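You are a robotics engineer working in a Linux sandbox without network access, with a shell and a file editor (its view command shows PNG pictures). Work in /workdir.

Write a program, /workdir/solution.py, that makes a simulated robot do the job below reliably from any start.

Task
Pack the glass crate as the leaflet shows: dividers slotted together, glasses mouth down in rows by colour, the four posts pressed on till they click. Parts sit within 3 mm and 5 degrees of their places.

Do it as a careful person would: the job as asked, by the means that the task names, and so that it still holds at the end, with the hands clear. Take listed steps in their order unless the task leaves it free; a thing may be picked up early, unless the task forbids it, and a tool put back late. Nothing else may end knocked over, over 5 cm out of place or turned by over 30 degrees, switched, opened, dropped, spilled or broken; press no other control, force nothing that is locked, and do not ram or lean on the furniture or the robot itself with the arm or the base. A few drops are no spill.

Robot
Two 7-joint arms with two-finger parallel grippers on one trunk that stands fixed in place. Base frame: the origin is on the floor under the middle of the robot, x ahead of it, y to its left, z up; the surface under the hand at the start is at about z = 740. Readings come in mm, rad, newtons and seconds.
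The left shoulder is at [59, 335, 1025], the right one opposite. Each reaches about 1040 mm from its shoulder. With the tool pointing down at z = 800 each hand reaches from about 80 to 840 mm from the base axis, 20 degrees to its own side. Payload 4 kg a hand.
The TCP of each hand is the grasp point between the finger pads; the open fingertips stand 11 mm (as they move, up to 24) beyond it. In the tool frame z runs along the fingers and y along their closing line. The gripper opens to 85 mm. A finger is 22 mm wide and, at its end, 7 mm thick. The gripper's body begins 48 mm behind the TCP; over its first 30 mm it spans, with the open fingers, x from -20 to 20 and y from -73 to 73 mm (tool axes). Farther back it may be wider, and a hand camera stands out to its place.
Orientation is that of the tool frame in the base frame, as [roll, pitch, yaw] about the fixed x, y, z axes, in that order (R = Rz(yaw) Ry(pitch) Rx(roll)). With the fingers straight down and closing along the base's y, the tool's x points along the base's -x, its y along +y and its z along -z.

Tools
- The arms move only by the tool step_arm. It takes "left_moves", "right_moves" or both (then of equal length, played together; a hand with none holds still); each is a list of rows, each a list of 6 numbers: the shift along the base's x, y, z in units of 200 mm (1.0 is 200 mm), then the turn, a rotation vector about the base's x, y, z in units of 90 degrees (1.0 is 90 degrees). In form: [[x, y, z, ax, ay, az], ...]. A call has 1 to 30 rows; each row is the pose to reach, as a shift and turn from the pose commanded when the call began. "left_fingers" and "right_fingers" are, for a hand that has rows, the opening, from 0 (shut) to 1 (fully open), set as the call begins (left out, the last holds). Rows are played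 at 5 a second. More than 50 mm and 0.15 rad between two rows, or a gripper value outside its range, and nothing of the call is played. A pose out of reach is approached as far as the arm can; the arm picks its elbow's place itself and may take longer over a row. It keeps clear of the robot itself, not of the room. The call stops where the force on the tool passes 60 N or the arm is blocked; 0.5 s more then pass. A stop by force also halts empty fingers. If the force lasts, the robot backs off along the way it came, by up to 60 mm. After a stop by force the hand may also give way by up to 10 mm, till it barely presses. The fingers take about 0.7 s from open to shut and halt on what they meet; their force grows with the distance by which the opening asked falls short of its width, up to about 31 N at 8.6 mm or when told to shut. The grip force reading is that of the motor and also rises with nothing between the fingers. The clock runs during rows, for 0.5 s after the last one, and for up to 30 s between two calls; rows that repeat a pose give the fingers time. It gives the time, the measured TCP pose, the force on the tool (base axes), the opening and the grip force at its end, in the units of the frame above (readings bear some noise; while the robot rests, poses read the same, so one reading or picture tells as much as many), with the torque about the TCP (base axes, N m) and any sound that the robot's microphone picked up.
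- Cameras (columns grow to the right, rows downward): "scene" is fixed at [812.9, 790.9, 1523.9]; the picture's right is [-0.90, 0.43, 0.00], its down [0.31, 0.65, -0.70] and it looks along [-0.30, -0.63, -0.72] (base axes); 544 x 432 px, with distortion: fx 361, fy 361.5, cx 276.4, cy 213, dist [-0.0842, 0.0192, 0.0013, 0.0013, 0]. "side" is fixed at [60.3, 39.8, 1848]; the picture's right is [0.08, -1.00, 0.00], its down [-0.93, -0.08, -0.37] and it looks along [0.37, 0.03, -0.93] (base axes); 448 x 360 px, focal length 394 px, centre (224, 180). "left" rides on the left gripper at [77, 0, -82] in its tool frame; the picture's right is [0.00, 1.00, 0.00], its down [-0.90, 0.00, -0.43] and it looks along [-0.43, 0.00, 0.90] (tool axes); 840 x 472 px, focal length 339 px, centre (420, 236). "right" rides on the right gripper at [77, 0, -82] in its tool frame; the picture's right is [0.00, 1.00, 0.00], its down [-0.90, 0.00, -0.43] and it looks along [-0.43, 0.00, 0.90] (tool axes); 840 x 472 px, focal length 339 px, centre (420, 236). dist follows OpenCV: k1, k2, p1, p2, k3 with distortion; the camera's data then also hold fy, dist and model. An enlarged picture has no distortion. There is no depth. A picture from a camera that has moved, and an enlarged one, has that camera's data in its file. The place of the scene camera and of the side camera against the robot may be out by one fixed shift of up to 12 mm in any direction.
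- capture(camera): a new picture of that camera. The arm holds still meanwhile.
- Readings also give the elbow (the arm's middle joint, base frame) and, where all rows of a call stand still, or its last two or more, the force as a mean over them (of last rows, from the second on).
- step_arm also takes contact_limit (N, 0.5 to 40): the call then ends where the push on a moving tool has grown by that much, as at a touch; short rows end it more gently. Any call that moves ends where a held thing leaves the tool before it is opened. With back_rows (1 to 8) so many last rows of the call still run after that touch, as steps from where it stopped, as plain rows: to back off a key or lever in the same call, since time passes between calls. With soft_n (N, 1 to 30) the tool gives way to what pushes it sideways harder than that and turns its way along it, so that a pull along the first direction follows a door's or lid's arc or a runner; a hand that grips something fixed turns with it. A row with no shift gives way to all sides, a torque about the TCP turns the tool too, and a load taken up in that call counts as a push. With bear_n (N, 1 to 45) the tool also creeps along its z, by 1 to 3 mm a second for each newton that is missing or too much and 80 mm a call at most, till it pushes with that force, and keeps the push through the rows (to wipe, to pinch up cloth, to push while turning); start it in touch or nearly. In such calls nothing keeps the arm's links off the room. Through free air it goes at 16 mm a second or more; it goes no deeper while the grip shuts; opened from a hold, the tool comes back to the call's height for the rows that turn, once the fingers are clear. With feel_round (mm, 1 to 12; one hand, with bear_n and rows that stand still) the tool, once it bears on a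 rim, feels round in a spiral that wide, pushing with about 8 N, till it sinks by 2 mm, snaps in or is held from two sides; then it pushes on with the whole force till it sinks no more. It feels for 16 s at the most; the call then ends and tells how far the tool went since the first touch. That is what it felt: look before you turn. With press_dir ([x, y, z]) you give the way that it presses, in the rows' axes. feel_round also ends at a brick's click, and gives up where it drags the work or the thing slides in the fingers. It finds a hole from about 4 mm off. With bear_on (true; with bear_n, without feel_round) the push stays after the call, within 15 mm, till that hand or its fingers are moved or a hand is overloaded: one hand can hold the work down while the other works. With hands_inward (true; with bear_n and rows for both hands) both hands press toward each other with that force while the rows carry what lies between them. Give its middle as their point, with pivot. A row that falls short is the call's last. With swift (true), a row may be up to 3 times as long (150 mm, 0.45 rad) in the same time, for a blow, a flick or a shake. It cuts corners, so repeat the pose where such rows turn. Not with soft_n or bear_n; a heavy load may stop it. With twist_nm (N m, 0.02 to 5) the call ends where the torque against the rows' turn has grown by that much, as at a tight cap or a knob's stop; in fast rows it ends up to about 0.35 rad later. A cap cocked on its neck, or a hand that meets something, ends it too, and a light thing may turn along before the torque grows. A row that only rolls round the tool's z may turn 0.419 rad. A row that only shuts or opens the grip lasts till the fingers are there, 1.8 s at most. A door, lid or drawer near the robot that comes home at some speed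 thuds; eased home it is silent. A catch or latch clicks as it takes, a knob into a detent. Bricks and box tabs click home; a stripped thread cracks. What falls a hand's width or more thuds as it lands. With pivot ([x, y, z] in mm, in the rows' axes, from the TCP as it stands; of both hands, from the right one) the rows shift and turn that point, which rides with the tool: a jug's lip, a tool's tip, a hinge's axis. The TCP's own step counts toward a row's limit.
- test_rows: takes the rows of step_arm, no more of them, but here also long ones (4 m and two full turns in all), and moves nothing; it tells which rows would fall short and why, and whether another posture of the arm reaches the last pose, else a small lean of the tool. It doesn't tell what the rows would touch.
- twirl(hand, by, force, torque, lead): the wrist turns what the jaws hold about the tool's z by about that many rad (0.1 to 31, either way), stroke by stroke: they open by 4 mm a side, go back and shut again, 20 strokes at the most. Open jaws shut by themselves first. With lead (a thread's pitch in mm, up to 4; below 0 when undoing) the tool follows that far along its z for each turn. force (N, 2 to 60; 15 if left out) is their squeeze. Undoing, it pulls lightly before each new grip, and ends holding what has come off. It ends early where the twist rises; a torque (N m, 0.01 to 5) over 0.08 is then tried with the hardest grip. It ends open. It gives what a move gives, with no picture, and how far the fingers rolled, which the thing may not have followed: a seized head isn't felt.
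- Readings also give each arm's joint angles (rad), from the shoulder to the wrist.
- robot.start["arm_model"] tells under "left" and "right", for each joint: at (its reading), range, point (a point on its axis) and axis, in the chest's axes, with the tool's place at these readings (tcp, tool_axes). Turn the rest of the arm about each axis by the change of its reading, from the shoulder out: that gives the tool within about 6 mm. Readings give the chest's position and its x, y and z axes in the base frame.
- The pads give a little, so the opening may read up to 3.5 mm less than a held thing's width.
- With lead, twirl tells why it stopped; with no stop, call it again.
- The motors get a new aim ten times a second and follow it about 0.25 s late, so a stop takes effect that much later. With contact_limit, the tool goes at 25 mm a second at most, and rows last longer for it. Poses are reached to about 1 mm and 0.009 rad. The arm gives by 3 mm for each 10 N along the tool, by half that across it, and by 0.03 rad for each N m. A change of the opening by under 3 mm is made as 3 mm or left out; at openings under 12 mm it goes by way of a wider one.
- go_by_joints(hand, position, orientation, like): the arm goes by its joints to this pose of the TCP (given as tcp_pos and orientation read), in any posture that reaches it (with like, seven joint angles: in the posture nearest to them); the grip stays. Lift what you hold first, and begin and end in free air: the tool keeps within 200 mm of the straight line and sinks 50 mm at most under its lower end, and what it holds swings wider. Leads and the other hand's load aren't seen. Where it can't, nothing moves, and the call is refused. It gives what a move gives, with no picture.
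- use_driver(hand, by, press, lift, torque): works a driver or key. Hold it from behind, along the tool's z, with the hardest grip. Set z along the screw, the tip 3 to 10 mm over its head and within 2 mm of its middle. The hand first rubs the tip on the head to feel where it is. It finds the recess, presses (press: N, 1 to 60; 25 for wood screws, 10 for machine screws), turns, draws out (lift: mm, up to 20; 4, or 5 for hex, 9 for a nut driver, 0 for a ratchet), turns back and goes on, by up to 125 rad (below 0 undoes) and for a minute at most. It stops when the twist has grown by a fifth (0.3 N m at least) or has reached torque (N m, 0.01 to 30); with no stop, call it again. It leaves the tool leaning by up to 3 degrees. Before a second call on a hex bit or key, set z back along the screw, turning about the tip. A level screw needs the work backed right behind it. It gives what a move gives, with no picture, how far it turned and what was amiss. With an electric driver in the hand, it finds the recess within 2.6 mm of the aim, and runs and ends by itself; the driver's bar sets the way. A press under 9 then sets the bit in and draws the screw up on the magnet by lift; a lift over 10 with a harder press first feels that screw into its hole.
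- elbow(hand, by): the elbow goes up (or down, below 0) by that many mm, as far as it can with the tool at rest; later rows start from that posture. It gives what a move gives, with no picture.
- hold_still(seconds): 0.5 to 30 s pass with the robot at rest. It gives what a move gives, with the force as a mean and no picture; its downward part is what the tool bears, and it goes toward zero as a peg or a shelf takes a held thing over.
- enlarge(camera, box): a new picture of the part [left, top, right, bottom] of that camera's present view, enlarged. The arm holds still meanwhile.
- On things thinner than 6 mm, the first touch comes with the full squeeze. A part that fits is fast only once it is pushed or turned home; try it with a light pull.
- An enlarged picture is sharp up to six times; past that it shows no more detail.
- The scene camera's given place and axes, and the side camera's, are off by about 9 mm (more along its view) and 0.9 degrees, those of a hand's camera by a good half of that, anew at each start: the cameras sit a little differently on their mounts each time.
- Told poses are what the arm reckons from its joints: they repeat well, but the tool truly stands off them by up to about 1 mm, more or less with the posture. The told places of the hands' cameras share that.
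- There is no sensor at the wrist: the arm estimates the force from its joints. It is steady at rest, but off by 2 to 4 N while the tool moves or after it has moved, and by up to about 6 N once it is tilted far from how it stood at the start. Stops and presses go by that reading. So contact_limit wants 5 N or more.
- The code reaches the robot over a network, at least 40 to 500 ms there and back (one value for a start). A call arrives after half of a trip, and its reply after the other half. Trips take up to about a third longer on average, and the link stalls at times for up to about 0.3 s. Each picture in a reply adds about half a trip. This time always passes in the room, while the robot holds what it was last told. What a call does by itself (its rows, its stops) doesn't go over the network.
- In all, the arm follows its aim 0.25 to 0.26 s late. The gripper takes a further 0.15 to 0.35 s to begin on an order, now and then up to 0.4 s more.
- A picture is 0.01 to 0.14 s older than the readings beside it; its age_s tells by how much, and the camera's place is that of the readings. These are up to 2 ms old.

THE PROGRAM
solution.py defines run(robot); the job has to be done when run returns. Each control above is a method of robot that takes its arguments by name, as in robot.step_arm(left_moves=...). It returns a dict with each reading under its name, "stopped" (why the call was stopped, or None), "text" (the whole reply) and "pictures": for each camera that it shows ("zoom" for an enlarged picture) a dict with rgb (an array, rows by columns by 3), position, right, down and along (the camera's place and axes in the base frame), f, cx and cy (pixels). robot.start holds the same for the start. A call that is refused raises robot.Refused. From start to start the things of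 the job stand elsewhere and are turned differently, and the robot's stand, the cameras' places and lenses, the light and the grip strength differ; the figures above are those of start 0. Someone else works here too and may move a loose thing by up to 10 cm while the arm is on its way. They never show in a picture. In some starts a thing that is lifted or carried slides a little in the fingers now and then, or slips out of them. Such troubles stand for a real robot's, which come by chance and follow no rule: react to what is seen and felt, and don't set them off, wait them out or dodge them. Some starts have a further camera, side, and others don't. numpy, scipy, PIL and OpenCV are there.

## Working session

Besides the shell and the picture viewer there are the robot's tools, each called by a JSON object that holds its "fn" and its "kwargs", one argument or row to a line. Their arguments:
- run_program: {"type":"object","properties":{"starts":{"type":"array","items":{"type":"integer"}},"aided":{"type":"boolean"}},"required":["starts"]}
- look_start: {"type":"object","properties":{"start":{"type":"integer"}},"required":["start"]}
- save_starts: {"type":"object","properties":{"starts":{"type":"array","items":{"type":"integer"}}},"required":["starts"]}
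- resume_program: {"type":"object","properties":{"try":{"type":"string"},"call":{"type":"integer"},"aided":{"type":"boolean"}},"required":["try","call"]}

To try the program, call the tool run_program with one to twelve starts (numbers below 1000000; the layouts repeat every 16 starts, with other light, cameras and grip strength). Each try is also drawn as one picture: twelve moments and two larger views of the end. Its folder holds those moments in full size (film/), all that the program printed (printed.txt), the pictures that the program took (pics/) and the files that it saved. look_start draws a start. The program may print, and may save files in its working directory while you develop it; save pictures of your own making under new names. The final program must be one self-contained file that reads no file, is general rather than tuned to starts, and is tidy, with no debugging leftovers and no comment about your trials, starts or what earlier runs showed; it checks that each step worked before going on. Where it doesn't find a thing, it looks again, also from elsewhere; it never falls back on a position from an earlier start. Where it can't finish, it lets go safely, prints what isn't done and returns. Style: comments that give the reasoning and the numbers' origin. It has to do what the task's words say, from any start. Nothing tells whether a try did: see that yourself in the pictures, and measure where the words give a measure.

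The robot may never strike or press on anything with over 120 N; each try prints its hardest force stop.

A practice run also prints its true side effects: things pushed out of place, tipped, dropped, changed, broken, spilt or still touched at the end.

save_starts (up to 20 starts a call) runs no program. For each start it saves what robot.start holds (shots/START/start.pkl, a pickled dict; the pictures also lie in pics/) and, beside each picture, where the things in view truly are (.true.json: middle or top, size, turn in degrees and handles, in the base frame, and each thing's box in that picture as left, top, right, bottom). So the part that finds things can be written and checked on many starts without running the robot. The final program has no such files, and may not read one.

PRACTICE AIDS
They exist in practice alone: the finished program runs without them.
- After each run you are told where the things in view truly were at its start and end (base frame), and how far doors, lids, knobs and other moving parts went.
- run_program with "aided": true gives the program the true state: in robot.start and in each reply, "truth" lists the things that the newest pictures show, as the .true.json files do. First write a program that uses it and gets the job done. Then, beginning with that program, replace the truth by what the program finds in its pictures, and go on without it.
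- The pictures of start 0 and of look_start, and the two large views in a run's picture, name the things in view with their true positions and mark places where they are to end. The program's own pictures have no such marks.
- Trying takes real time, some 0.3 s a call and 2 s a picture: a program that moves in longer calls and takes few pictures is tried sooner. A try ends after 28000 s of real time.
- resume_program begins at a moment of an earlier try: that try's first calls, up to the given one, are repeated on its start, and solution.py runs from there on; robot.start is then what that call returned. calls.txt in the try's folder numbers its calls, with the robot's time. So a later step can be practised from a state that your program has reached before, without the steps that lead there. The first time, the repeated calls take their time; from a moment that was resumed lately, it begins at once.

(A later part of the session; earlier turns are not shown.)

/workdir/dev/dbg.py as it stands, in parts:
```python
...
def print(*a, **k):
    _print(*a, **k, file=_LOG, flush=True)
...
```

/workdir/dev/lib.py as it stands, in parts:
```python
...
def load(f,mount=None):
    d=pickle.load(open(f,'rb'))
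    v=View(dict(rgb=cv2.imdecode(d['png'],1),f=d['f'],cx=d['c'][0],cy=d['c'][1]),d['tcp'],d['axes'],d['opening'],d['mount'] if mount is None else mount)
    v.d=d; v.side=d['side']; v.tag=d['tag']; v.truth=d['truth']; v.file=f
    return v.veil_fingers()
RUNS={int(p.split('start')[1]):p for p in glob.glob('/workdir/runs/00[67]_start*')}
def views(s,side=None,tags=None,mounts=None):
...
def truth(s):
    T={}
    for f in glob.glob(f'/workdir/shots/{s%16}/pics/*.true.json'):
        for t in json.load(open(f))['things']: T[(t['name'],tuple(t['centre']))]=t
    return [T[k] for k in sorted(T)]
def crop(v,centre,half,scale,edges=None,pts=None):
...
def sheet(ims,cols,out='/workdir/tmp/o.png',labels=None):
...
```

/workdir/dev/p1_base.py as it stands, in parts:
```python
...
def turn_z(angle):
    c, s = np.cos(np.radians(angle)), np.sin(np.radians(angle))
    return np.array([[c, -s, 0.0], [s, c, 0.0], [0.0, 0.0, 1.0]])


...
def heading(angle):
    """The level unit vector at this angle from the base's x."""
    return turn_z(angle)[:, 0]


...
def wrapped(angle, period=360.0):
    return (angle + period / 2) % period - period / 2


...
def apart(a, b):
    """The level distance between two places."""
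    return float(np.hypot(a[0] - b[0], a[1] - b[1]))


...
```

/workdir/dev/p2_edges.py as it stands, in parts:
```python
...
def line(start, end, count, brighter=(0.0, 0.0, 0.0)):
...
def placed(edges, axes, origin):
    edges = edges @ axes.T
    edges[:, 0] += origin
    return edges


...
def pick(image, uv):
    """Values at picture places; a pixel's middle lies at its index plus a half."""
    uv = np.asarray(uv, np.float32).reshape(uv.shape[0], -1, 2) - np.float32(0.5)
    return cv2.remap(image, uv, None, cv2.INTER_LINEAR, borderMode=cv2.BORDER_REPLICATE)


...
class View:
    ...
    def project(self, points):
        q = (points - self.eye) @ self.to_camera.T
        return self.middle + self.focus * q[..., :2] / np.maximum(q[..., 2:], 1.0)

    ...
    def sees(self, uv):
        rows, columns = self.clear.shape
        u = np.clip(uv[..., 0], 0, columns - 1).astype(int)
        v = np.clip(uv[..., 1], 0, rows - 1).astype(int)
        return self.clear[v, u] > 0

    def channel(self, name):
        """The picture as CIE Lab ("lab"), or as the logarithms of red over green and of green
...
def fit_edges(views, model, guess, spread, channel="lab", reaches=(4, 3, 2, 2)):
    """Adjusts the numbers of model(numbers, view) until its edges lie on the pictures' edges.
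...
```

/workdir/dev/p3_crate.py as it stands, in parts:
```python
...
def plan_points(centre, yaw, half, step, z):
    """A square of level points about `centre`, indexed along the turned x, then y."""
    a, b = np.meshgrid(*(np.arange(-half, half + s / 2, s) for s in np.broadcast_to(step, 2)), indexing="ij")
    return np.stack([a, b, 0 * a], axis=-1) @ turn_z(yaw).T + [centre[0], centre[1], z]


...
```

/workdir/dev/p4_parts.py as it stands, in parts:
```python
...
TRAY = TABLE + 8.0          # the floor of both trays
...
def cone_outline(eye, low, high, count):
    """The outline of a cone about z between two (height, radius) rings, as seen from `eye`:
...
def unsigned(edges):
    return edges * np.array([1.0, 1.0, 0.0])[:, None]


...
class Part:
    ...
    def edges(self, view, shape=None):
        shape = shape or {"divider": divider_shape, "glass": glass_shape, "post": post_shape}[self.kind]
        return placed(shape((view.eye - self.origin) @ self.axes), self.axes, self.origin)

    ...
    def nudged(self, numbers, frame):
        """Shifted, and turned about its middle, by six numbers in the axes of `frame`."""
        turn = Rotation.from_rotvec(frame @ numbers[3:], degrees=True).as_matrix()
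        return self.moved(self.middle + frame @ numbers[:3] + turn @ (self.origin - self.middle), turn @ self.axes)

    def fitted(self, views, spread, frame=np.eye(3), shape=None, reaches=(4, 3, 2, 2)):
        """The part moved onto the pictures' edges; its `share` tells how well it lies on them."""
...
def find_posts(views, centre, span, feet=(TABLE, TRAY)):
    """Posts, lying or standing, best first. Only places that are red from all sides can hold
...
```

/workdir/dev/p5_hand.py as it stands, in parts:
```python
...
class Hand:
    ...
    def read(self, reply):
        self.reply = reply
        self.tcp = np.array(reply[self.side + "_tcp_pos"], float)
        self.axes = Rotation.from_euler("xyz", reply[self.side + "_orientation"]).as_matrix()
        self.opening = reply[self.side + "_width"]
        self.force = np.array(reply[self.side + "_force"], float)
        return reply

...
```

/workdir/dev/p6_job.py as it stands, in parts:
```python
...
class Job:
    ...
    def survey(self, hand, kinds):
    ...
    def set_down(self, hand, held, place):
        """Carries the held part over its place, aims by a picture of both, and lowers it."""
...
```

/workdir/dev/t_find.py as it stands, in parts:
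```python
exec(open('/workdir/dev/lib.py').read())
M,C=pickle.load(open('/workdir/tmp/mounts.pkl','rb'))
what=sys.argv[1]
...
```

```bash
cd /workdir; for r in runs/009_start*; do echo $r; grep -v '^found\|^   aimed\|^   place\|^   gripped' $r/log.txt | cut -c1-200; done
```

```text
runs/009_start5
left mount [-6.53  1.02  3.74  0.26  0.65 -0.13] 0.9814814814814815 (array([417.33, 114.26,   5.46, 740.86]), np.float64(0.8958333333333334))
right mount [-0.47 -1.   -5.55 -0.   -0.07  0.22] 0.9722222222222222 (array([417.5 , 113.2 ,   5.26, 740.04]), np.float64(0.8871794871794871))
right mount [-0.42 -1.27 -5.84  0.02 -0.2   0.4 ] [417.16 113.2    5.55 740.  ] 0.9030144167758847
left mount [-6.65  0.87  3.77  0.18  0.53 -0.19] [416.71 114.25   5.37 740.15] 0.9149659863945578
labels {0: np.float32(0.32671976), 180: np.float32(0.10526016), 270: np.float32(35.375877)}
chose divider white [399.5 417.5 766. ] yaw -90 tilt 0 cost 0.36 t 70.5
   refind [ 0.5  -2.75 -0.03] 1.0 [400.   414.75 747.97]
   held [-0.07 -0.04 -0.03] tilt 0.4 0.97 w 4.1
   crate [-0.23 -0.13  0.06 -0.37] 0.77
   lowered [ 0.11 -0.14  0.41] [-1.3  0.9  6.2] False
chose divider white [454.25 415.68 766.  ] yaw -92 tilt 0 cost 0.38 t 111.7
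   refind [ 0.79 -1.88 -0.3 ] 1.0 [455.04 413.8  747.7 ]
   held [ 0.1  -0.15 -0.32] tilt 0.7 0.94 w 4.1
   crate [ 0.12 -0.22 -0.02 -0.33] 0.78
      [left 146] stopped in row 20 (left hand): touch
   lowered [0.24 0.11 5.06] [ 0.2 -0.8  1.7] True
chose divider black [593.1  437.85 766.  ] yaw -92 tilt 0 cost 6.86 t 148.9
   refind [ 6.67  9.62 -0.02] 0.46 [599.77 447.48 747.98]
setback: the black divider isn't where it was
chose divider black [566.  417.5 766. ] yaw -90 tilt 0 cost 1.18 t 161.8
   refind [-1.   -5.49 -0.65] 0.98 [565.   412.01 747.35]
   held [-0.11  0.41  0.93] tilt -0.4 1.0 w 4.1
   crate [-0.17  0.21 -0.02 -0.71] 0.74
   lowered [-0.17 -0.58 -0.8 ] [-0.2 -2.1  4.4] False
chose divider black [594.29 428.8  766.  ] yaw -92 tilt 0 cost 1.19 t 209.6
   refind [ 3.26 -9.89 -0.1 ] 0.61 [597.55 418.91 747.9 ]
   held [0.01 0.14 0.01] tilt -0.0 0.12 w 0.0
   crate [ 0.22  0.06  0.06 -0.31] 0.71
   lowered [-0.15 -0.11 -2.15] [-0.6 -0.3  2.4] False
chose glass green [ 546.46 -203.7   778.85] yaw 195 tilt -10 cost 0.85 t 269.6
   refind [ 0.43 -0.12  2.12] 0.96 [ 546.89 -203.82  747.97]
   held [-0.35  0.17 -0.3 ] tilt -0.7 0.91 w 46.8
   crate [ 1.01 -1.    0.13  0.95] 0.81
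   lowered [ 0.74  0.25 -0.75] [1.6 0.5 2.5] False
chose glass green [328.07 -84.77 779.83] yaw 225 tilt 0 cost 0.33 t 308.4
   refind [0.76 0.4  1.17] 1.0 [328.83 -84.37 747.99]
   held [-0.18  0.11 -0.57] tilt -0.8 0.82 w 47.2
   crate [-0.28  0.04 -0.12 -0.51] 0.86
   lowered [ 0.52 -0.34  1.23] [0.  1.2 4.9] False
chose glass green [ 438.36 -281.46  779.45] yaw 195 tilt -10 cost 1.14 t 343.9
   refind [0.19 0.08 1.53] 1.0 [ 438.55 -281.38  747.98]
   held [-0.43 -0.2  -0.35] tilt -0.7 0.91 w 46.8
   crate [ 0.09 -0.09 -0.   -0.74] 0.68
   lowered [ 0.33 -0.73  0.78] [0.6 0.  4.3] False
chose glass orange [ 455.84 -106.18  779.7 ] yaw 210 tilt 0 cost 0.55 t 381.8
   refind [ 0.52 -0.03  1.28] 0.96 [ 456.37 -106.21  747.98]
   held [-0.42 -0.09  0.38] tilt -0.5 0.82 w 46.8
   crate [ 0.04  0.14  0.16 -0.3 ] 0.77
   lowered [ 0.05 -0.18  0.46] [0.8 1.1 5.1] False
chose glass orange [ 555.19 -116.05  779.35] yaw 210 tilt 0 cost 0.08 t 416.8
   refind [ 0.9  -0.08  1.62] 0.96 [ 556.08 -116.13  747.97]
   held [-0.23  0.13 -0.43] tilt -0.7 0.72 w 46.8
   crate [-0.18  0.13 -0.13 -0.06] 0.84
   lowered [-0.11  0.42  0.5 ] [1.1 1.2 4.2] False
chose glass orange [ 338.79 -271.66  779.65] yaw 90 tilt -10 cost 1.75 t 450.1
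   refind [-0.31 -0.08  1.34] 0.81 [ 338.47 -271.74  747.99]
   held [ 0.31 -0.01 -0.77] tilt -0.5 0.72 w 46.8
   crate [-0.36 -0.29  0.06 -0.52] 0.89
      [right 487] stopped in row 18 (right hand): touch
   lowered [-0.18  0.    1.21] [0.9 1.1 2.4] True
chose glass blue [ 537.69 -291.42  779.36] yaw 180 tilt -10 cost 1.13 t 490.4
   refind [ 0.3  -0.07  1.63] 1.0 [ 537.99 -291.49  747.99]
   held [-0.14 -0.04 -0.33] tilt -0.4 0.82 w 46.8
   crate [0.53 0.67 0.11 1.01] 0.81
   lowered [ 0.1   0.08 -0.45] [0.9 1.7 2.8] False
chose glass blue [ 347.45 -184.32  779.66] yaw 210 tilt 0 cost 0.36 t 527.1
   refind [0.28 0.41 1.35] 0.98 [ 347.73 -183.91  748.  ]
   held [ 0.32 -0.12 -0.61] tilt -0.7 0.65 w 46.8
   crate [ 0.17 -0.15  0.04  0.11] 0.87
   lowered [-0.21  0.77  0.55] [-0.7  1.2  3.6] False
chose glass blue [ 417.74 -185.08  779.5 ] yaw 210 tilt 0 cost 1.41 t 565.1
   refind [0.54 0.42 1.48] 0.98 [ 418.28 -184.66  747.98]
   held [-0.16  0.16  1.49] tilt -0.7 0.7 w 46.3
   crate [-0.62 -0.47 -0.15 -0.37] 0.79
   lowered [0.25 0.06 0.92] [ 0.8 -0.1  5.7] False
chose post red [330.55 445.48 765.12] yaw 320 tilt -15 cost 1.23 t 618.6
   refind [6. 4. 0.] 0.0 [336.55 449.48 749.12]
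setback: the red post isn't where it was
chose post red [397.61 573.31 749.85] yaw -18 tilt 40 cost 1.50 t 630.5
   refind [1.02 0.56 0.68] 0.9 [413.88 569.03 750.54]
      [left 658] left hand out of reach, approached as far as the arm can: row 8 (row 8: joint 3, 4 at its end (1 is at the shoulder); short by 10.0 mm and 0.122 rad)
setback: the left arm didn't get there (out of reach)
      [left 660] heard: thud
chose post red [354.22 392.27 759.8 ] yaw 82 tilt 40 cost 2.42 t 659.7
   refind [-0.62  0.2  -0.52] 0.92 [355.81 408.31 759.26]
   held [ 0.24 -0.05  0.13] tilt -0.3 0.59 w 21.6
   crate [-0.81  0.26  0.01 -1.04] 0.8
      [left 691] stopped in row 11 (left hand): touch
   lowered [0.43 0.74 4.48] [-0.2 -0.7 -0.2] True
   press [0.23 0.94 4.38] [-0.9 -0.2  5.7] 21.6
   press [0.63 0.64 4.28] [-1.  -0.2 11.2] 21.6
      [left 696] heard: snap
   press [0.63 0.74 2.98] [-1.4 -0.1 14.7] 21.6
   press [0.63 0.74 2.88] [-1.5  0.5 20.1] 21.6
   press [0.73 0.74 2.88] [-1.6  0.8 25.1] 21.6
   press [0.63 0.84 2.68] [-1.6  1.6 29.9] 21.6
   press [0.63 0.74 2.68] [-2.   2.6 35.6] 21.6
   eased [0.63 0.54 2.88] [-1.2  1.2 18.7]
chose post red [311.21 297.84 759.67] yaw -1 tilt 40 cost 648.82 t 707.8
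turning [311.21 297.84 759.67] 178.66644527505485 [4. 0. 8.]
   refind [ 0.27  0.15 -0.17] 0.8 [327.47 297.61 759.53]
      [left 726] stopped in row 6 (left hand): touch
setback: the fingers met something: stopped in row 6 (left hand): the force on the tool changed by as much as was asked; the commanded pose now lies on the row's line, as far along as the tool got
chose post red [402.   446.44 765.3 ] yaw 200 tilt 0 cost 0.02 t 742.1
   refind [-0.49  0.17 -0.14] 1.0 [401.51 446.61 749.17]
   held [-0.08 -0.04  1.37] tilt -1.2 0.67 w 21.6
   crate [ 0.67  1.05 -0.15  0.49] 0.78
   lowered [-0.76 -0.05  0.47] [-1.2  0.5  5.8] False
   press [-0.66 -0.15  0.37] [-2.3  0.9 10.2] 21.6
   press [-0.86 -0.45  0.07] [-4.   0.3 14.5] 21.6
      [left 777] heard: snap
   press [-0.56 -0.15 -0.43] [-3.3  0.6 17.2] 21.6
   press [-0.36 -0.15 -0.53] [-5.6  1.1 21.6] 21.6
   press [-0.26 -0.25 -0.53] [-6.3  1.3 25.3] 21.6
   press [-0.06 -0.25 -0.53] [-7.2  1.7 29.1] 21.6
   press [ 0.34 -0.35 -0.83] [-7.3  0.9 32.6] 21.6
   press [ 0.64 -0.25 -1.33] [-7.8  0.9 34.6] 21.6
   eased [ 0.54 -0.35 -1.33] [-5.4  0.  22.3]
chose post red [331.72 333.06 765.22] yaw 60 tilt -15 cost 0.92 t 790.5
   refind [-0.3   0.74 -0.11] 1.0 [331.42 333.8  749.11]
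      [left 814] left hand out of reach, approached as far as the arm can: row 2 (row 2: joint 1 at its end (1 is at the shoulder); short by 26.0 mm and 0.0 rad)
setback: the left arm didn't get there (out of reach)
chose post red [311.19 297.86 759.09] yaw -0 tilt 40 cost 648.77 t 817.5
turning [311.19 297.86 759.09] 179.70113731970693 [4. 0. 8.]
   refind [ 0.13 -0.13 -0.03] 0.8 [327.32 297.65 759.08]
setback: the left arm didn't get there (out of reach)
Not finished: the left arm didn't get there (out of reach)
runs/009_start9
left mount [ 5.92  1.28 -3.75  0.18  0.56  0.26] 0.9722222222222222 (array([522.67,  24.73,  -2.09, 740.82]), np.float64(0.9478021978021978))
right mount [-1.59 -2.94  7.96 -0.22  0.    0.51] 0.9629629629629629 (array([522.85,  25.27,  -2.  , 740.25]), np.float64(0.8541666666666666))
right mount [-1.79 -3.33  7.67 -0.31 -0.21  0.8 ] [521.46  25.88  -1.65 739.91] 0.9241126070991432
left mount [ 5.75  1.04 -3.72  0.03  0.45  0.19] [522.09  24.65  -2.14 740.06] 0.909706546275395
labels {0: np.float32(0.12477636), 180: np.float32(0.16152716), 270: np.float32(44.728622)}
chose divider white [461.02 309.71 766.  ] yaw -94 tilt 0 cost 0.39 t 64.9
   refind [ 0.32 -1.26  0.35] 1.0 [461.34 308.45 748.35]
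   held [ 0.08 -0.29  0.44] tilt -0.4 0.97 w 4.0
   crate [-0.09  0.65  0.02  0.13] 0.92
   lowered [ 0.73 -0.57 -0.07] [-0.7 -0.1  3.3] False
chose divider white [516.39 305.84 766.  ] yaw -94 tilt 0 cost 0.41 t 99.9
   refind [-0.07 -0.58  0.25] 1.0 [516.32 305.26 748.25]
   held [-0.04 -0.23  0.26] tilt -0.3 1.0 w 4.0
   crate [ 0.3  -0.43  0.02  0.07] 0.92
   lowered [ 0.11 -0.28  0.18] [-2.1  0.9  4.1] False
chose divider black [568.75 299.12 766.  ] yaw 88 tilt 0 cost 1.22 t 132.5
   refind [ 2.44  2.64 -0.4 ] 0.93 [571.19 301.76 747.6 ]
   held [-0.51  0.24  0.68] tilt -0.2 1.0 w 4.0
   crate [ 0.08 -0.1  -0.07 -0.08] 0.91
   lowered [-0.63 -0.49  0.78] [-1.1  0.8  6. ] False
chose divider black [625.62 298.2  766.  ] yaw -94 tilt 0 cost 1.24 t 165.8
   refind [ 0.11  0.11 -0.22] 1.0 [625.73 298.32 747.78]
   held [-0.28  0.18  0.56] tilt -0.4 1.0 w 4.0
   crate [ 0.46  0.48 -0.04 -0.2 ] 0.9
   lowered [-0.04 -0.16 -0.53] [-1.6  1.5  4.1] False
chose glass green [ 490.44 -362.22  780.17] yaw 180 tilt -10 cost 0.87 t 222.1
   refind [-0.1  -0.21  0.84] 0.92 [ 490.35 -362.43  748.01]
   held [-0.09 -0.02 -0.11] tilt -0.5 0.72 w 47.2
   crate [-1.16 -0.03  0.51  0.26] 0.9
   lowered [0.34 0.49 0.11] [0.4 1.8 2.1] False
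chose glass green [ 402.68 -172.71  779.72] yaw 210 tilt 0 cost 0.33 t 255.4
   refind [0.64 0.66 1.29] 0.94 [ 403.32 -172.05  748.01]
   held [-0.14 -0.03 -0.33] tilt -0.7 0.66 w 46.7
   crate [ 0.07  0.1   0.05 -0.41] 0.88
   lowered [ 0.76 -0.42  0.9 ] [-1.2  0.5  3.7] False
chose glass green [ 569.1  -267.12  779.92] yaw 195 tilt -10 cost 1.12 t 289.0
   refind [0.25 0.2  1.1 ] 0.96 [ 569.35 -266.92  748.01]
   held [-0.45  0.13 -0.27] tilt -0.5 0.74 w 45.6
   crate [ 0.02 -0.11  0.02  0.06] 0.79
   lowered [0.41 0.19 0.22] [-1.7  1.7  2.7] False
chose glass orange [ 489.49 -186.11  779.49] yaw 195 tilt 0 cost 0.58 t 321.4
   refind [0.95 0.1  1.48] 0.94 [ 490.44 -186.02  747.97]
   held [-0.16  0.06 -0.22] tilt -0.6 0.81 w 45.6
   crate [ 0.45  0.62 -0.   -0.34] 0.84
   lowered [0.07 0.49 0.98] [-2.3  2.7  5.9] False
chose glass orange [ 365.2  -360.01  779.83] yaw 180 tilt 0 cost 0.41 t 354.2
   refind [0.29 0.53 1.18] 0.96 [ 365.49 -359.48  748.01]
   held [ 0.43 -0.02 -0.59] tilt -1.3 0.68 w 47.2
   crate [-0.71  0.01  0.07 -0.32] 0.85
   lowered [0.43 0.98 1.28] [-1.7  2.3  5.6] False
chose glass orange [ 720.32 -173.87  772.11] yaw 195 tilt -10 cost 0.96 t 387.7
   refind [ 1.06 -0.9   0.9 ] 0.9 [ 721.38 -174.77  740.01]
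   held [-0.34  0.08  0.07] tilt -0.4 0.72 w 46.7
   crate [-0.17 -0.36 -0.08 -0.43] 0.87
   lowered [ 0.23 -0.25  0.68] [-1.5  1.1  3.8] False
chose glass blue [ 717.21 -267.35  772.53] yaw 180 tilt -10 cost 1.15 t 419.2
   refind [ 0.68 -0.01  0.5 ] 0.96 [ 717.89 -267.36  740.03]
   held [-0.27  0.14  0.01] tilt -0.4 0.82 w 46.4
   crate [0.53 0.72 0.06 0.84] 0.91
   lowered [-0.43  0.34 -0.2 ] [-0.3  0.8 -1.2] False
chose glass blue [ 389.92 -274.93  779.75] yaw 195 tilt 0 cost 0.35 t 454.8
   refind [0.34 0.48 1.27] 0.9 [ 390.26 -274.45  748.02]
   held [ 0.34 -0.02 -0.36] tilt 1.0 0.66 w 44.8
   crate [-0.31  0.01  0.09 -0.26] 0.84
      [right 486] stopped in row 18 (right hand): touch
   lowered [0.91 1.37 4.57] [-0.7  1.8 -1.1] True
chose glass blue [ 490.55 -274.27  779.67] yaw 195 tilt 0 cost 1.43 t 488.9
   refind [-0.15  0.1   1.33] 0.88 [ 490.4  -274.17  748.  ]
   held [ 0.32  0.11 -0.53] tilt -1.3 0.77 w 45.6
   crate [-0.29 -0.36 -0.09 -0.15] 0.9
   lowered [ 0.85 -0.26  1.13] [-0.5  1.1  4.8] False
chose post red [389.58 282.58 765.26] yaw 220 tilt 0 cost 0.22 t 535.9
   refind [-0.37 -0.75 -0.01] 1.0 [389.21 281.83 749.26]
   held [ 0.49 -0.13  1.44] tilt -1.8 0.63 w 22.1
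   crate [ 0.54 -0.92 -0.56 -0.05] 0.94
      [left 565] stopped in row 13 (left hand): touch
   lowered [-0.41 -0.42  1.93] [0.  0.4 0.8] True
   press [-0.41 -0.22  1.83] [-0.5  1.   3.9] 22.1
   press [-0.41 -0.22  1.63] [-1.5  1.6  7.9] 22.1
   press [-0.31 -0.52  1.43] [-2.9  2.6 12.6] 22.1
      [left 571] heard: snap
   press [-0.21 -0.52  0.43] [-2.3  3.2 15.1] 22.1
   press [-0.21 -0.32  0.33] [-3.8  4.  19.4] 22.1
   press [-0.01 -0.52  0.33] [-4.8  4.6 23.3] 22.1
   press [-0.01 -0.52 -0.07] [-5.6  5.5 27.4] 22.1
   press [ 0.49 -0.42 -0.77] [-4.2  4.6 27.7] 22.1
   eased [ 0.79 -0.52 -1.07] [-2.1  2.8 15.9]
chose post red [390.72 320.06 751.81] yaw 164 tilt 40 cost 0.29 t 581.4
   refind [-7.84  5.87  0.05] 0.4 [367.51 330.35 751.8 ]
setback: the red post isn't where it was
chose post red [402.72 534.52 751.09] yaw 24 tilt 40 cost 648.82 t 591.5
turning [402.72 534.52 751.09] -155.84685581325584 [ 4.  0. 16.]
   refind [-0.    0.32 -0.3 ] 0.84 [417.32 541.39 750.79]
   laid [ 1.01 -0.24 -0.41] None [0.1 2.2 3.1]
chose post red [543.98 303.08 758.59] yaw -124 tilt 40 cost 0.44 t 620.9
   refind [ 0.12  0.28 -0.05] 0.81 [535.26 290.03 758.46]
   held [-0.1  -0.11 -0.36] tilt -0.7 0.59 w 21.6
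   crate [ 0.83  0.46 -0.17 -0.42] 0.81
      [left 652] stopped in row 8 (left hand): touch
   lowered [-0.27 -0.36  9.88] [-1.5  3.7  1.2] True
   press [ 0.03 -0.56 10.08] [-1.8  3.9  4.7] 21.6
   press [ 0.03 -0.36  9.88] [-2.8  4.5  8.4] 21.6
   press [-0.07 -0.46  9.88] [-5.3  4.7 12.1] 21.6
   press [-0.07 -0.56  9.78] [-4.6  5.4 14.7] 21.6
   press [ 0.43 -0.66  9.28] [-4.9  5.  16.9] 21.6
   press [ 0.73 -0.96  8.88] [-4.6  4.1 18.3] 21.6
   press [ 1.43 -1.76  8.28] [-4.5  3.1 21. ] 21.6
   press [ 0.63 -0.86  2.78] [-4.2  4.5 13.2] 21.6
   eased [ 0.43 -0.96  2.48] [-0.8  2.8  4.2]
chose post red [389.57 320.35 750.96] yaw 165 tilt 40 cost 0.20 t 679.8
   refind [-8.09  5.75  0.07] 0.48 [366.05 330.34 750.96]
setback: the red post isn't where it was
chose post red [657.52 128.23 751.11] yaw 2 tilt 40 cost 53.53 t 691.0
turning [657.52 128.23 751.11] -178.00156226195588 [4. 0. 8.]
   refind [ 1.89 -1.83  0.04] 0.17 [675.4  126.95 751.14]
setback: the red post isn't where it was
chose post red [389.66 320.16 751.55] yaw 164 tilt 40 cost 0.20 t 710.6
   refind [-7.01  6.9   0.07] 0.6 [367.26 331.44 751.58]
      [left 723] stopped in row 9 (left hand): touch
setback: the fingers met something: stopped in row 9 (left hand): the force on the tool changed by as much as was asked; the commanded pose now lies on the row's line, as far along as the tool got
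Not finished: gave up
```

```bash
cd /workdir && grep left runs/009_start5/joints.txt | awk 'NR%7==1 || $1>630' | awk '$1<250 && NR%2==0 || $1>590' | sed 's/  */ /g; s/\[ /[/g' | cut -d']' -f1-3 | awk 'NR<14 || NR%3==0' | cut -c1-150; python3 - <<'EOF'
exec(open('/workdir/dev/lib.py').read())
F=sorted(glob.glob('runs/009_start5/w*survey.pkl'))[:3]
G=sorted(glob.glob('runs/009_start9/w*set_down.pkl'))[-3:]
sheet([cv2.resize(load(f).rgb,None,fx=0.55,fy=0.55,interpolation=cv2.INTER_AREA) for f in F+G],3)
EOF
```

```text
53.1 left [292.6 114.8 899.5] yaw 16 [2.92 -1.1 1.3 2.16 1.04 1.51 0.87] [425. 399.9 1220.8
92.7 left [400.7 428.2 900.5] yaw -91 [2.04 -0.49 2.08 2.05 0.55 0.92 -1.8 ] [160. 496.1 1398.9
124.0 left [455.9 427.7 837.8] yaw -91 [2.25 -0.69 2.25 1.96 0.72 0.84 -1.95] [237.8 524. 1353.1
156.3 left [594.1 450.9 838.3] yaw -92 [2.43 -0.93 2.27 1.44 0.74 1.12 -1.82] [322.9 536. 1281. 
184.4 left [389. 62.8 900.1] yaw -265 [2.99 -0.99 1.61 1.83 1.02 1.4 -0.13] [406. 372.2 1260. 
222.3 left [598.1 434. 837.1] yaw -91 [2.45 -0.94 2.25 1.44 0.77 1.13 -1.89] [330.1 533. 1277. 
610.4 left [476.3 195.2 992.6] yaw -250 [2.54 -0.93 1.43 1.68 0.91 1.52 0.08] [341.1 508.9 1282.1
630.5 left [335.3 441.5 900.1] yaw -40 [2.29 -0.39 2.35 2.1 0.53 1.03 -2.71] [172.9 436.1 1415.9
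633.4 left [382.6 578.1 900.6] yaw -18 [1.14 -0.74 1.98 2.2 0. 0.4 -1.81] [-42.9 590.1 1339. 
635.6 left [381.6 578.4 806.3] yaw -18 [1.28 -0.95 2.21 2.26 0.09 0.15 -1.71] [-22.1 660.1 1273.1
637.2 left [381.7 578.8 807.7] yaw -18 [1.28 -0.95 2.21 2.26 0.09 0.15 -1.71] [-22.1 659.1 1274.2
639.4 left [383. 578.7 807.5] yaw -18 [1.28 -0.95 2.21 2.25 0.09 0.15 -1.72] [-20.9 659.7 1274.1
641.8 left [383.4 578.6 767.5] yaw -17 [1.33 -1.05 2.29 2.26 0.12 0.05 -1.67] [-9.8 686. 1239. 
644.9 left [383.1 578.6 788.9] yaw -18 [1.31 -1. 2.25 2.25 0.1 0.11 -1.68] [-15.9 673. 1256.9
657.6 left [333.1 331.9 901.2] yaw -211 [2.12 0.01 2.6 2.54 -0.73 0.52 1.65] [71.2 314.8 1446. 
665.6 left [351.1 376.6 817.4] yaw 82 [2.96 -0.88 2.23 2.35 1.29 1.37 -0.07] [379.9 372. 1296.1
670.4 left [352. 376.2 816.6] yaw 82 [2.96 -0.88 2.23 2.35 1.3 1.36 -0.08] [379.2 373.1 1296. 
675.9 left [350.7 375.7 796.7] yaw 82 [2.95 -0.98 2.2 2.36 1.35 1.42 -0.16] [404.2 380.2 1262. 
683.5 left [307.4 223.3 839.3] yaw 66 [1.99 -1.57 1.57 2.18 0.8 1.12 1.15] [243.1 709. 1031.9
688.4 left [307.9 225.2 833.9] yaw 66 [1.99 -1.58 1.58 2.18 0.81 1.12 1.16] [241. 709.8 1027. 
694.5 left [308.3 224.8 822.2] yaw 65 [2. -1.6 1.61 2.17 0.83 1.12 1.17] [243.8 708.2 1019.1
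699.4 left [308.4 224.9 820.8] yaw 65 [1.99 -1.61 1.61 2.17 0.84 1.12 1.18] [243. 708.9 1016. 
704.1 left [308.3 224.7 820.8] yaw 65 [2. -1.59 1.61 2.18 0.84 1.11 1.16] [245.1 707.7 1021. 
709.5 left [308.2 224.2 899.6] yaw 65 [2. -1.47 1.43 2.15 0.65 1.18 1.12] [242. 706. 1075.1
721.5 left [319.4 298.1 819.6] yaw -181 [2.71 -0.4 2.54 2.43 0.56 0.43 -0.62] [213.1 383.1 1413.1
727.5 left [319.3 297.4 799.9] yaw -181 [2.71 -0.49 2.53 2.45 0.8 0.39 -0.86] [243.1 396.1 1397.9
734.1 left [476.1 194.1 992.7] yaw -250 [2.56 -0.61 1.84 1.68 0.57 1.25 0.4 ] [265.1 448.9 1373.1
746.9 left [402.6 446.7 899.5] yaw -160 [2.14 -0.41 2.33 2.03 0.4 0.86 -0.38] [161.9 460. 1412.1
752.3 left [401.2 446.6 827.8] yaw -160 [2.28 -0.55 2.48 2.12 0.57 0.65 -0.54] [213.1 484. 1386.2
757.6 left [400.8 447.1 787. ] yaw -160 [2.33 -0.64 2.57 2.15 0.68 0.53 -0.61] [244. 497. 1364.1
763.6 left [510.6 229.3 899.6] yaw -190 [2.77 -0.65 2.28 1.71 0.56 1.05 -0.51] [300. 407.1 1362. 
769.0 left [511.8 229.4 842.1] yaw -189 [2.81 -0.72 2.36 1.79 0.65 0.88 -0.59] [325.1 404.1 1342.9
775.3 left [510.5 229.3 826.3] yaw -189 [2.83 -0.74 2.38 1.81 0.69 0.85 -0.62] [333.8 400. 1337. 
780.1 left [511.1 229.5 825.7] yaw -189 [2.82 -0.75 2.38 1.81 0.69 0.85 -0.62] [335.1 402.9 1334.9
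784.8 left [512. 229.5 824.9] yaw -190 [2.82 -0.75 2.37 1.8 0.69 0.85 -0.62] [335.8 404. 1334. 
790.5 left [511.5 230.1 859.5] yaw -189 [2.78 -0.71 2.3 1.76 0.64 0.95 -0.58] [320. 410.1 1345.9
798.7 left [334.9 338.3 827.4] yaw 60 [1.99 -1.08 1.64 2.25 0.95 1.1 1.18] [220. 661. 1230.
804.5 left [334.4 338.8 786.2] yaw 60 [2.03 -1.15 1.76 2.28 1.09 1.04 1.13] [239. 666. 1203.9
809.7 left [334.6 339.5 900.1] yaw 60 [1.91 -0.98 1.45 2.16 0.75 1.26 1.26] [186.1 652. 1264.2
816.4 left [318.7 3.5 890. ] yaw -235 [3.06 -0.83 1.64 2.14 1.19 1.01 -1.05] [367. 343.1 1312. 
822.4 left [319.4 297.6 819.9] yaw -181 [2.3 -0.87 1.72 2.44 1.15 0.97 -1.4 ] [279.9 558. 1302.2
828.2 left [318.5 297.5 778.1] yaw -181 [2.39 -0.96 1.87 2.48 1.36 0.93 -1.54] [317.9 551.9 1272.1
833.2 left [318.9 298.6 899.8] yaw -181 [2.12 -0.76 1.41 2.31 0.84 1.15 -1.17] [216.8 568.1 1334. 
842.3 left [501.8 413.6 807.4] yaw 71 [2.17 -1.43 1.46 1.87 1.41 1.61 0.99] [304.1 667.1 1091. 
```

View /workdir/tmp/o.png

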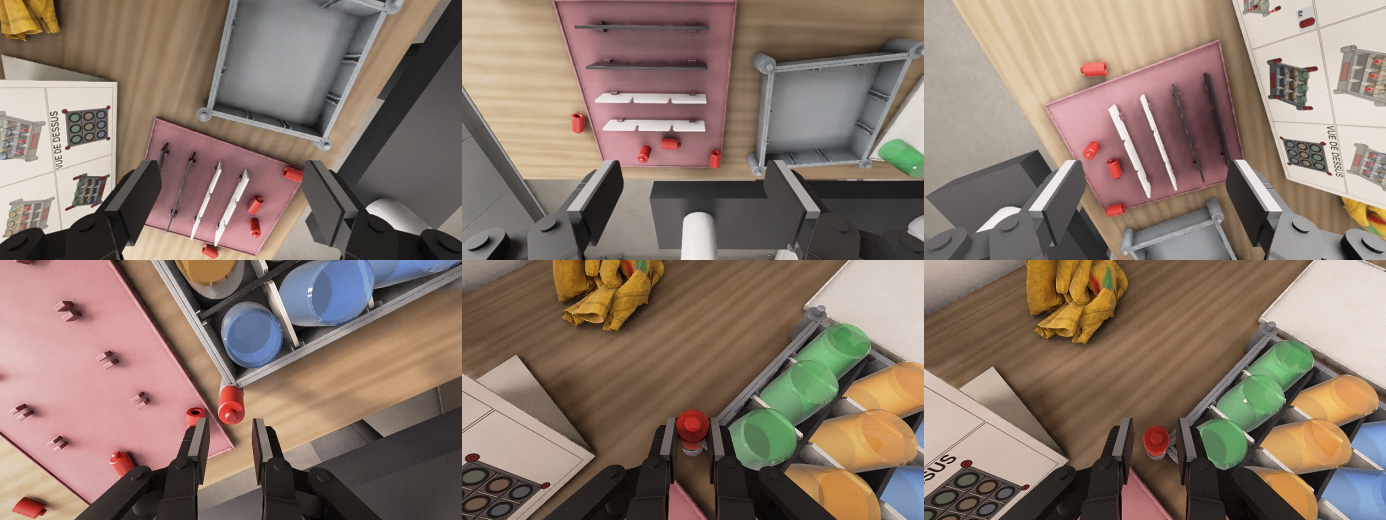

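```bash
cd /workdir && grep left runs/009_start5/joints.txt | head -9 | sed 's/  */ /g; s/\[ /[/g' | cut -d']' -f1-3; echo; for r in 009_start5 009_start9; do for h in left right; do grep $h runs/$r/joints.txt | awk 'NR%28==2' | sed 's/  */ /g; s/\[ /[/g' | cut -d']' -f2 | cut -d'[' -f2 | cut -d' ' -f1-3 | tr '\n' '|'; echo; done; done; python3 - <<'EOF'
import pickle,numpy as np
np.set_printoptions(precision=1,suppress=True,linewidth=200)
for s in range(16):
    d=pickle.load(open(f'/workdir/shots/{s}/start.pkl','rb')); print(s,np.array(d['left_joint angles']),np.array(d['right_joint angles']))
EOF
```

```text
0.0 left [414.3 351.8 1082.9] yaw 0 [2.02 -0.69 1.29 1.66 0.66 1.68 2.42] [183.9 562. 1354.1
8.8 left [437.3 386.7 1014.6] yaw -268 [2.03 -0.45 1.84 1.75 0.45 1.3 1.24] [149.9 481. 1407. 
12.2 left [460.9 420.2 949.8] yaw -180 [2.32 -0.42 2.38 1.79 0.33 1.07 -0.07] [187.1 443. 1409.8
40.6 left [404.8 235.1 889.6] yaw -85 [2.75 -0.43 2.35 2.05 0.42 0.84 -2.31] [224.1 380. 1408.9
42.2 left [404.5 235.9 899.7] yaw -84 [2.73 -0.4 2.33 2.04 0.39 0.85 -2.3 ] [213.1 379.9 1413.8
47.0 left [246.5 248.6 894.3] yaw -228 [2.25 -0.65 1.3 2.47 0.75 1.02 -0.63] [225.1 519.1 1363.1
51.5 left [292.2 114. 889. ] yaw 16 [2.93 -1.12 1.32 2.18 1.06 1.5 0.85] [430. 397.2 1214.9
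53.1 left [292.6 114.8 899.5] yaw 16 [2.92 -1.1 1.3 2.16 1.04 1.51 0.87] [425. 399.9 1220.8
58.1 left [411.7 117. 889.2] yaw -220 [2.84 -0.85 1.78 1.9 0.9 1.2 -0.69] [362.1 410. 1307. 

2.03 -0.45 1.84|2.84 -0.87 1.98|2.42 -0.87 2.27|2.89 -1.14 1.69|2.96 -0.88 2.23|2.23 -0.21 2.04|2.82 -0.76 2.37|
0.39 0.28 -0.13|0.76 0.89 -0.26|1.07 0.77 0.47|0.43 0.79 0.03|0.64 0.54 -0.18|0.94 0.7 -0.07|
-0.03 0.23 -0.12|0.55 0.69 0.05|0.44 0.77 -0.33|0.21 0.43 0.09|0.1 0.92 -0.05|-0.54 0.82 -0.89|0.14 1.05 -0.45|
-0.06 0.26 -0.41|0.46 0.9 -0.49|0.58 0.83 -0.04|-0.34 0.33 -0.3|0.65 0.73 -0.03|0.45 0.71 -0.5|
0 [-0.2  0.4 -0.5  1.6  0.2  1.2  2.8] [-0.2  0.6 -0.8  1.4  0.4  1.3  2.5]
1 [ 0.3  0.4 -0.4  1.4  0.2  1.4  2.4] [ 0.7  0.5  1.5  1.6 -0.5  1.5 -2.4]
2 [ 2.4 -0.8  1.5  1.6  0.8  1.6  2.2] [-0.2  0.3 -0.8  1.5  0.2  1.5  2.5]
3 [-0.   0.2 -0.6  1.5  0.1  1.5  2.6] [-0.1  0.3 -0.8  1.5  0.2  1.4  2.5]
4 [-0.2  0.4 -0.7  1.4  0.3  1.4  2.7] [-0.1  0.5 -0.7  1.3  0.3  1.4  2.5]
5 [ 2.  -0.7  1.3  1.7  0.7  1.7  2.4] [ 0.1  0.6 -0.6  1.2  0.3  1.4  2.5]
6 [ 0.1  0.6 -0.6  1.2  0.3  1.4  2.5] [ 0.5  0.5  0.9  1.5 -0.4  1.3 -2.7]
7 [-0.5  0.6 -1.   1.4  0.5  1.4  2.7] [ 0.1  0.4 -0.6  1.5  0.2  1.4  2.4]
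8 [-0.   0.3 -0.6  1.4  0.2  1.5  2.6] [-0.7  0.6 -1.4  1.5  0.6  1.5  2.4]
9 [ 0.   0.2 -0.4  1.5  0.1  1.4  2.6] [-0.3  0.5 -1.   1.4  0.4  1.5  2.5]
10 [ 0.4  0.4  0.8  1.5 -0.2  1.4 -2.7] [0.8 0.3 0.  1.4 0.  1.5 2.4]
11 [-0.6  0.4 -1.   1.5  0.3  1.5  2.7] [ 0.1  0.4 -0.6  1.5  0.2  1.3  2.4]
12 [-0.   0.4 -0.4  1.4  0.1  1.4  2.8] [-0.5  0.5 -1.2  1.4  0.5  1.5  2.5]
13 [-0.5  0.7 -1.3  1.5  0.6  1.4  2.3] [ 0.   0.6 -0.6  1.4  0.3  1.3  2.5]
14 [ 0.1  0.3 -0.4  1.5  0.1  1.4  2.6] [-0.5  0.4 -1.3  1.5  0.4  1.5  2.4]
15 [-0.1  0.5 -0.7  1.3  0.3  1.4  2.6] [-0.3  0.5 -0.9  1.4  0.4  1.4  2.6]
```

```bash
cd /workdir && cat > dev/t_p2.py <<'EOF'
exec(open('/workdir/dev/lib.py').read())
M,C=pickle.load(open('/workdir/tmp/mounts.pkl','rb'))
ims=[]
for s,f in((5,None),(8,None),(13,None)):
    V=views(s,'left',('survey',),M); P=find_posts(V,(400,380),330)
    for v in views(s,'left',('near',),M)[2:]:
        p=min(P,key=lambda p:apart(p.middle,v.eye+50*heading(v.d['yaw'])))
        q=p.fitted([v],(2,2,.01,.01,.01,4)); e=q.edges(v); ims.append(crop(v,q.middle,50,4,e[e[:,1].any(1)]))
sheet(ims,3)
EOF
python3 dev/t_p2.py
```

```text
(no output)
```

View /workdir/tmp/o.png

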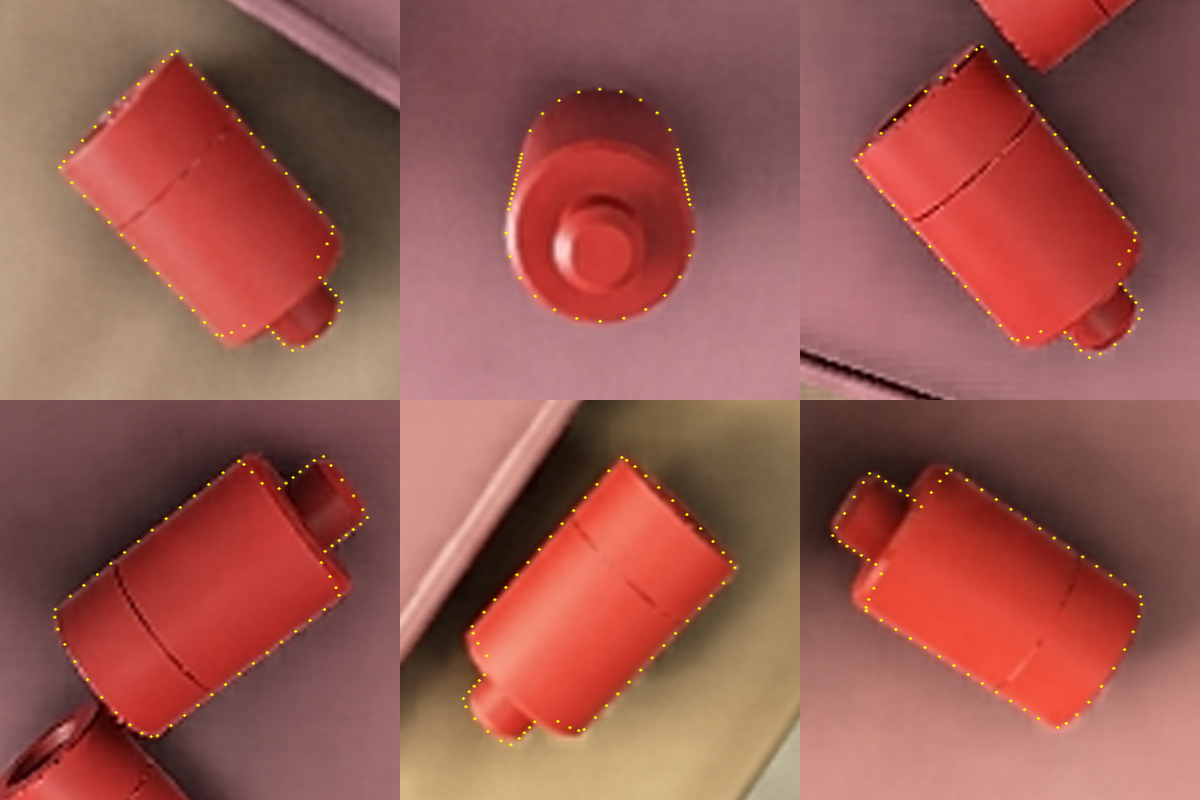

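```bash
cd /workdir && cat > dev/t_p3.py <<'EOF'
exec(open('/workdir/dev/lib.py').read())
M,C=pickle.load(open('/workdir/tmp/mounts.pkl','rb'))
R=[]
for s in sorted(RUNS):
    V=views(s,'left',('survey',),M); P=find_posts(V,(400,380),330)
    for v in views(s,'left',('near',),M)[2:]:
        p=min(P,key=lambda p:apart(p.middle,v.eye+50*heading(v.d['yaw'])))
        if p.lean<45: continue
        p.origin[2]=751 if p.origin[2]<753 else 759
        def model(x,v):
            q=p.nudged(np.r_[x[0],x[1],0,0,0,x[2]],np.eye(3)); eye=(v.eye-q.origin)@q.axes
            b=cone_outline(eye,(0,x[3]),(x[4],x[3]),12); pin=cone_outline(eye,(35,x[5]),(x[6],x[5]),6)
            e=np.concatenate([b,pin[:12],pin[24:]]); return unsigned(placed(e,q.axes,q.origin))
        x,q=fit_edges([v],model,[0,0,0,11,33,4.8,40.3],(2,2,4,1,2,1,2)); R.append([*x[3:],q])
R=np.array(R); print(np.median(R,0),R.std(0),len(R))
EOF
python3 dev/t_p3.py
cat > dev/t_tray.py <<'EOF'
exec(open('/workdir/dev/lib.py').read())
M,C=pickle.load(open('/workdir/tmp/mounts.pkl','rb'))
def find_tray(views, centre, span):
    step=2.0
    points = plan_points(centre, 0.0, span, step, TRAY+2)
    pink,count=0.0,0.0
    for view in views:
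        uv=view.project(points); hue=pick(view.channel('hue'),uv)
        pink,count=pink+view.sees(uv)*((hue[...,0]>hue[...,1]+7)&(hue[...,0]<33)),count+view.sees(uv)
    mask=cv2.morphologyEx((pink>0.5*count).astype(np.uint8),cv2.MORPH_OPEN,np.ones((3,3)))
    mask=cv2.morphologyEx(mask,cv2.MORPH_CLOSE,np.ones((9,9)))
    mask=cv2.morphologyEx(mask,cv2.MORPH_OPEN,np.ones((15,15)))
    _,labels,stats,_=cv2.connectedComponentsWithStats(mask)
    k=1+stats[1:,4].argmax()
    (x,y),(w,h),a=cv2.minAreaRect(points[labels==k][:,:2].astype(np.float32))
    if abs(wrapped(a,180))>45: w,h,a=h,w,a+90
    return np.array([x,y,wrapped(a,180),w,h]),mask
def edges(t,v=None):
    w,h,z=t[3]/2,t[4]/2,t[5]
    e=np.concatenate([line((-w+5,s*h,0),(w-5,s*h,0),30) for s in(1,-1)]+[line((s*w,-h+5,0),(s*w,h-5,0),30) for s in(1,-1)])
    return placed(e,turn_z(t[2]),[t[0],t[1],z])
ims=[]
for s in sorted(RUNS):
    V=views(s,'left',('survey',),M); t,m=find_tray(V,(500,350),330)
    D=[d for d in truth(s) if d['name'].endswith('divider')]; c=np.mean([d['centre'] for d in D],0)
    x,q=fit_edges(V,edges,np.r_[t,754],(3,3,1,4,4,3),channel='hue',reaches=(5,4,3,2))
    print(s,t,x,round(q,2),(c[:2]-x[:2])@turn_z(x[2])[:2,:2],D[0]['yaw']+90)
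    if s in(0,8):
        v=V[0]; ims.append(crop(v,edges(x)[29,0],40,5,edges(x)));v=V[1]; ims.append(crop(v,edges(x)[0,0],40,5,edges(x)))
sheet(ims,4)
EOF
python3 dev/t_tray.py
```

```text
[11.03 33.03  4.91 40.    0.91] [0.35 0.76 0.35 0.51 0.13] 25
0 [457.46 340.8   -4.32 320.82 270.7 ] [458.01 340.89  -4.33 322.04 271.87 748.26] 0.85 [42.58  0.32] -4.0
1 [403.72 230.22   7.13 321.   270.89] [403.43 230.37   7.1  320.58 271.27 748.63] 0.72 [42.38 -0.11] 7.0
2 [543.6  361.99   2.63 322.76 270.17] [544.97 362.43   3.07 322.62 271.49 747.79] 0.94 [42.14  0.81] 3.0
3 [534.61 339.95  -4.4  320.9  270.28] [535.18 338.69  -4.59 321.25 268.17 749.22] 0.97 [42.57  1.72] -5.0
4 [555.98 376.    -6.63 321.79 272.12] [557.24 376.65  -6.59 322.76 270.9  747.1 ] 0.92 [41.96  0.67] -6.0
5 [439.69 414.09  -0.82 320.31 271.12] [440.18 414.1   -0.93 322.85 270.93 747.25] 0.84 [42.33  0.08] -1.0
6 [436.   293.69  -0.45 320.33 269.62] [436.34 292.55  -0.5  321.43 267.94 749.53] 0.97 [42.14  1.56] 0.0
7 [588. 376.   0. 320. 272.] [590.92 375.48   0.2  324.01 270.93 745.32] 0.98 [41.58 -0.62] 0.0
8 [590.11 279.32   9.35 321.92 271.15] [592.04 279.56   9.37 324.15 271.18 745.52] 0.86 [40.89 -0.73] 9.0
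9 [500.35 304.43  -2.88 321.79 271.28] [499.3  303.86  -3.28 318.19 268.44 748.79] 0.95 [44.16  1.92] -3.0
10 [450.33 472.51  -2.49 341.16 271.57] [450.66 472.85  -2.55 342.08 272.   747.74] 0.62 [52.35  0.98] -3.0
11 [490.6  419.54  -0.78 320.68 271.84] [491.28 420.86  -1.15 321.   268.4  749.33] 0.89 [42.19  1.74] -1.0
13 [535.33 412.47  -6.1  321.95 271.43] [536.8  414.19  -6.3  321.49 271.82 747.06] 0.94 [42.11  0.93] -6.0
14 [453.76 276.2    6.34 322.46 273.43] [454.29 276.14   6.59 322.29 271.38 747.78] 0.96 [42.15 -0.73] 7.0
```

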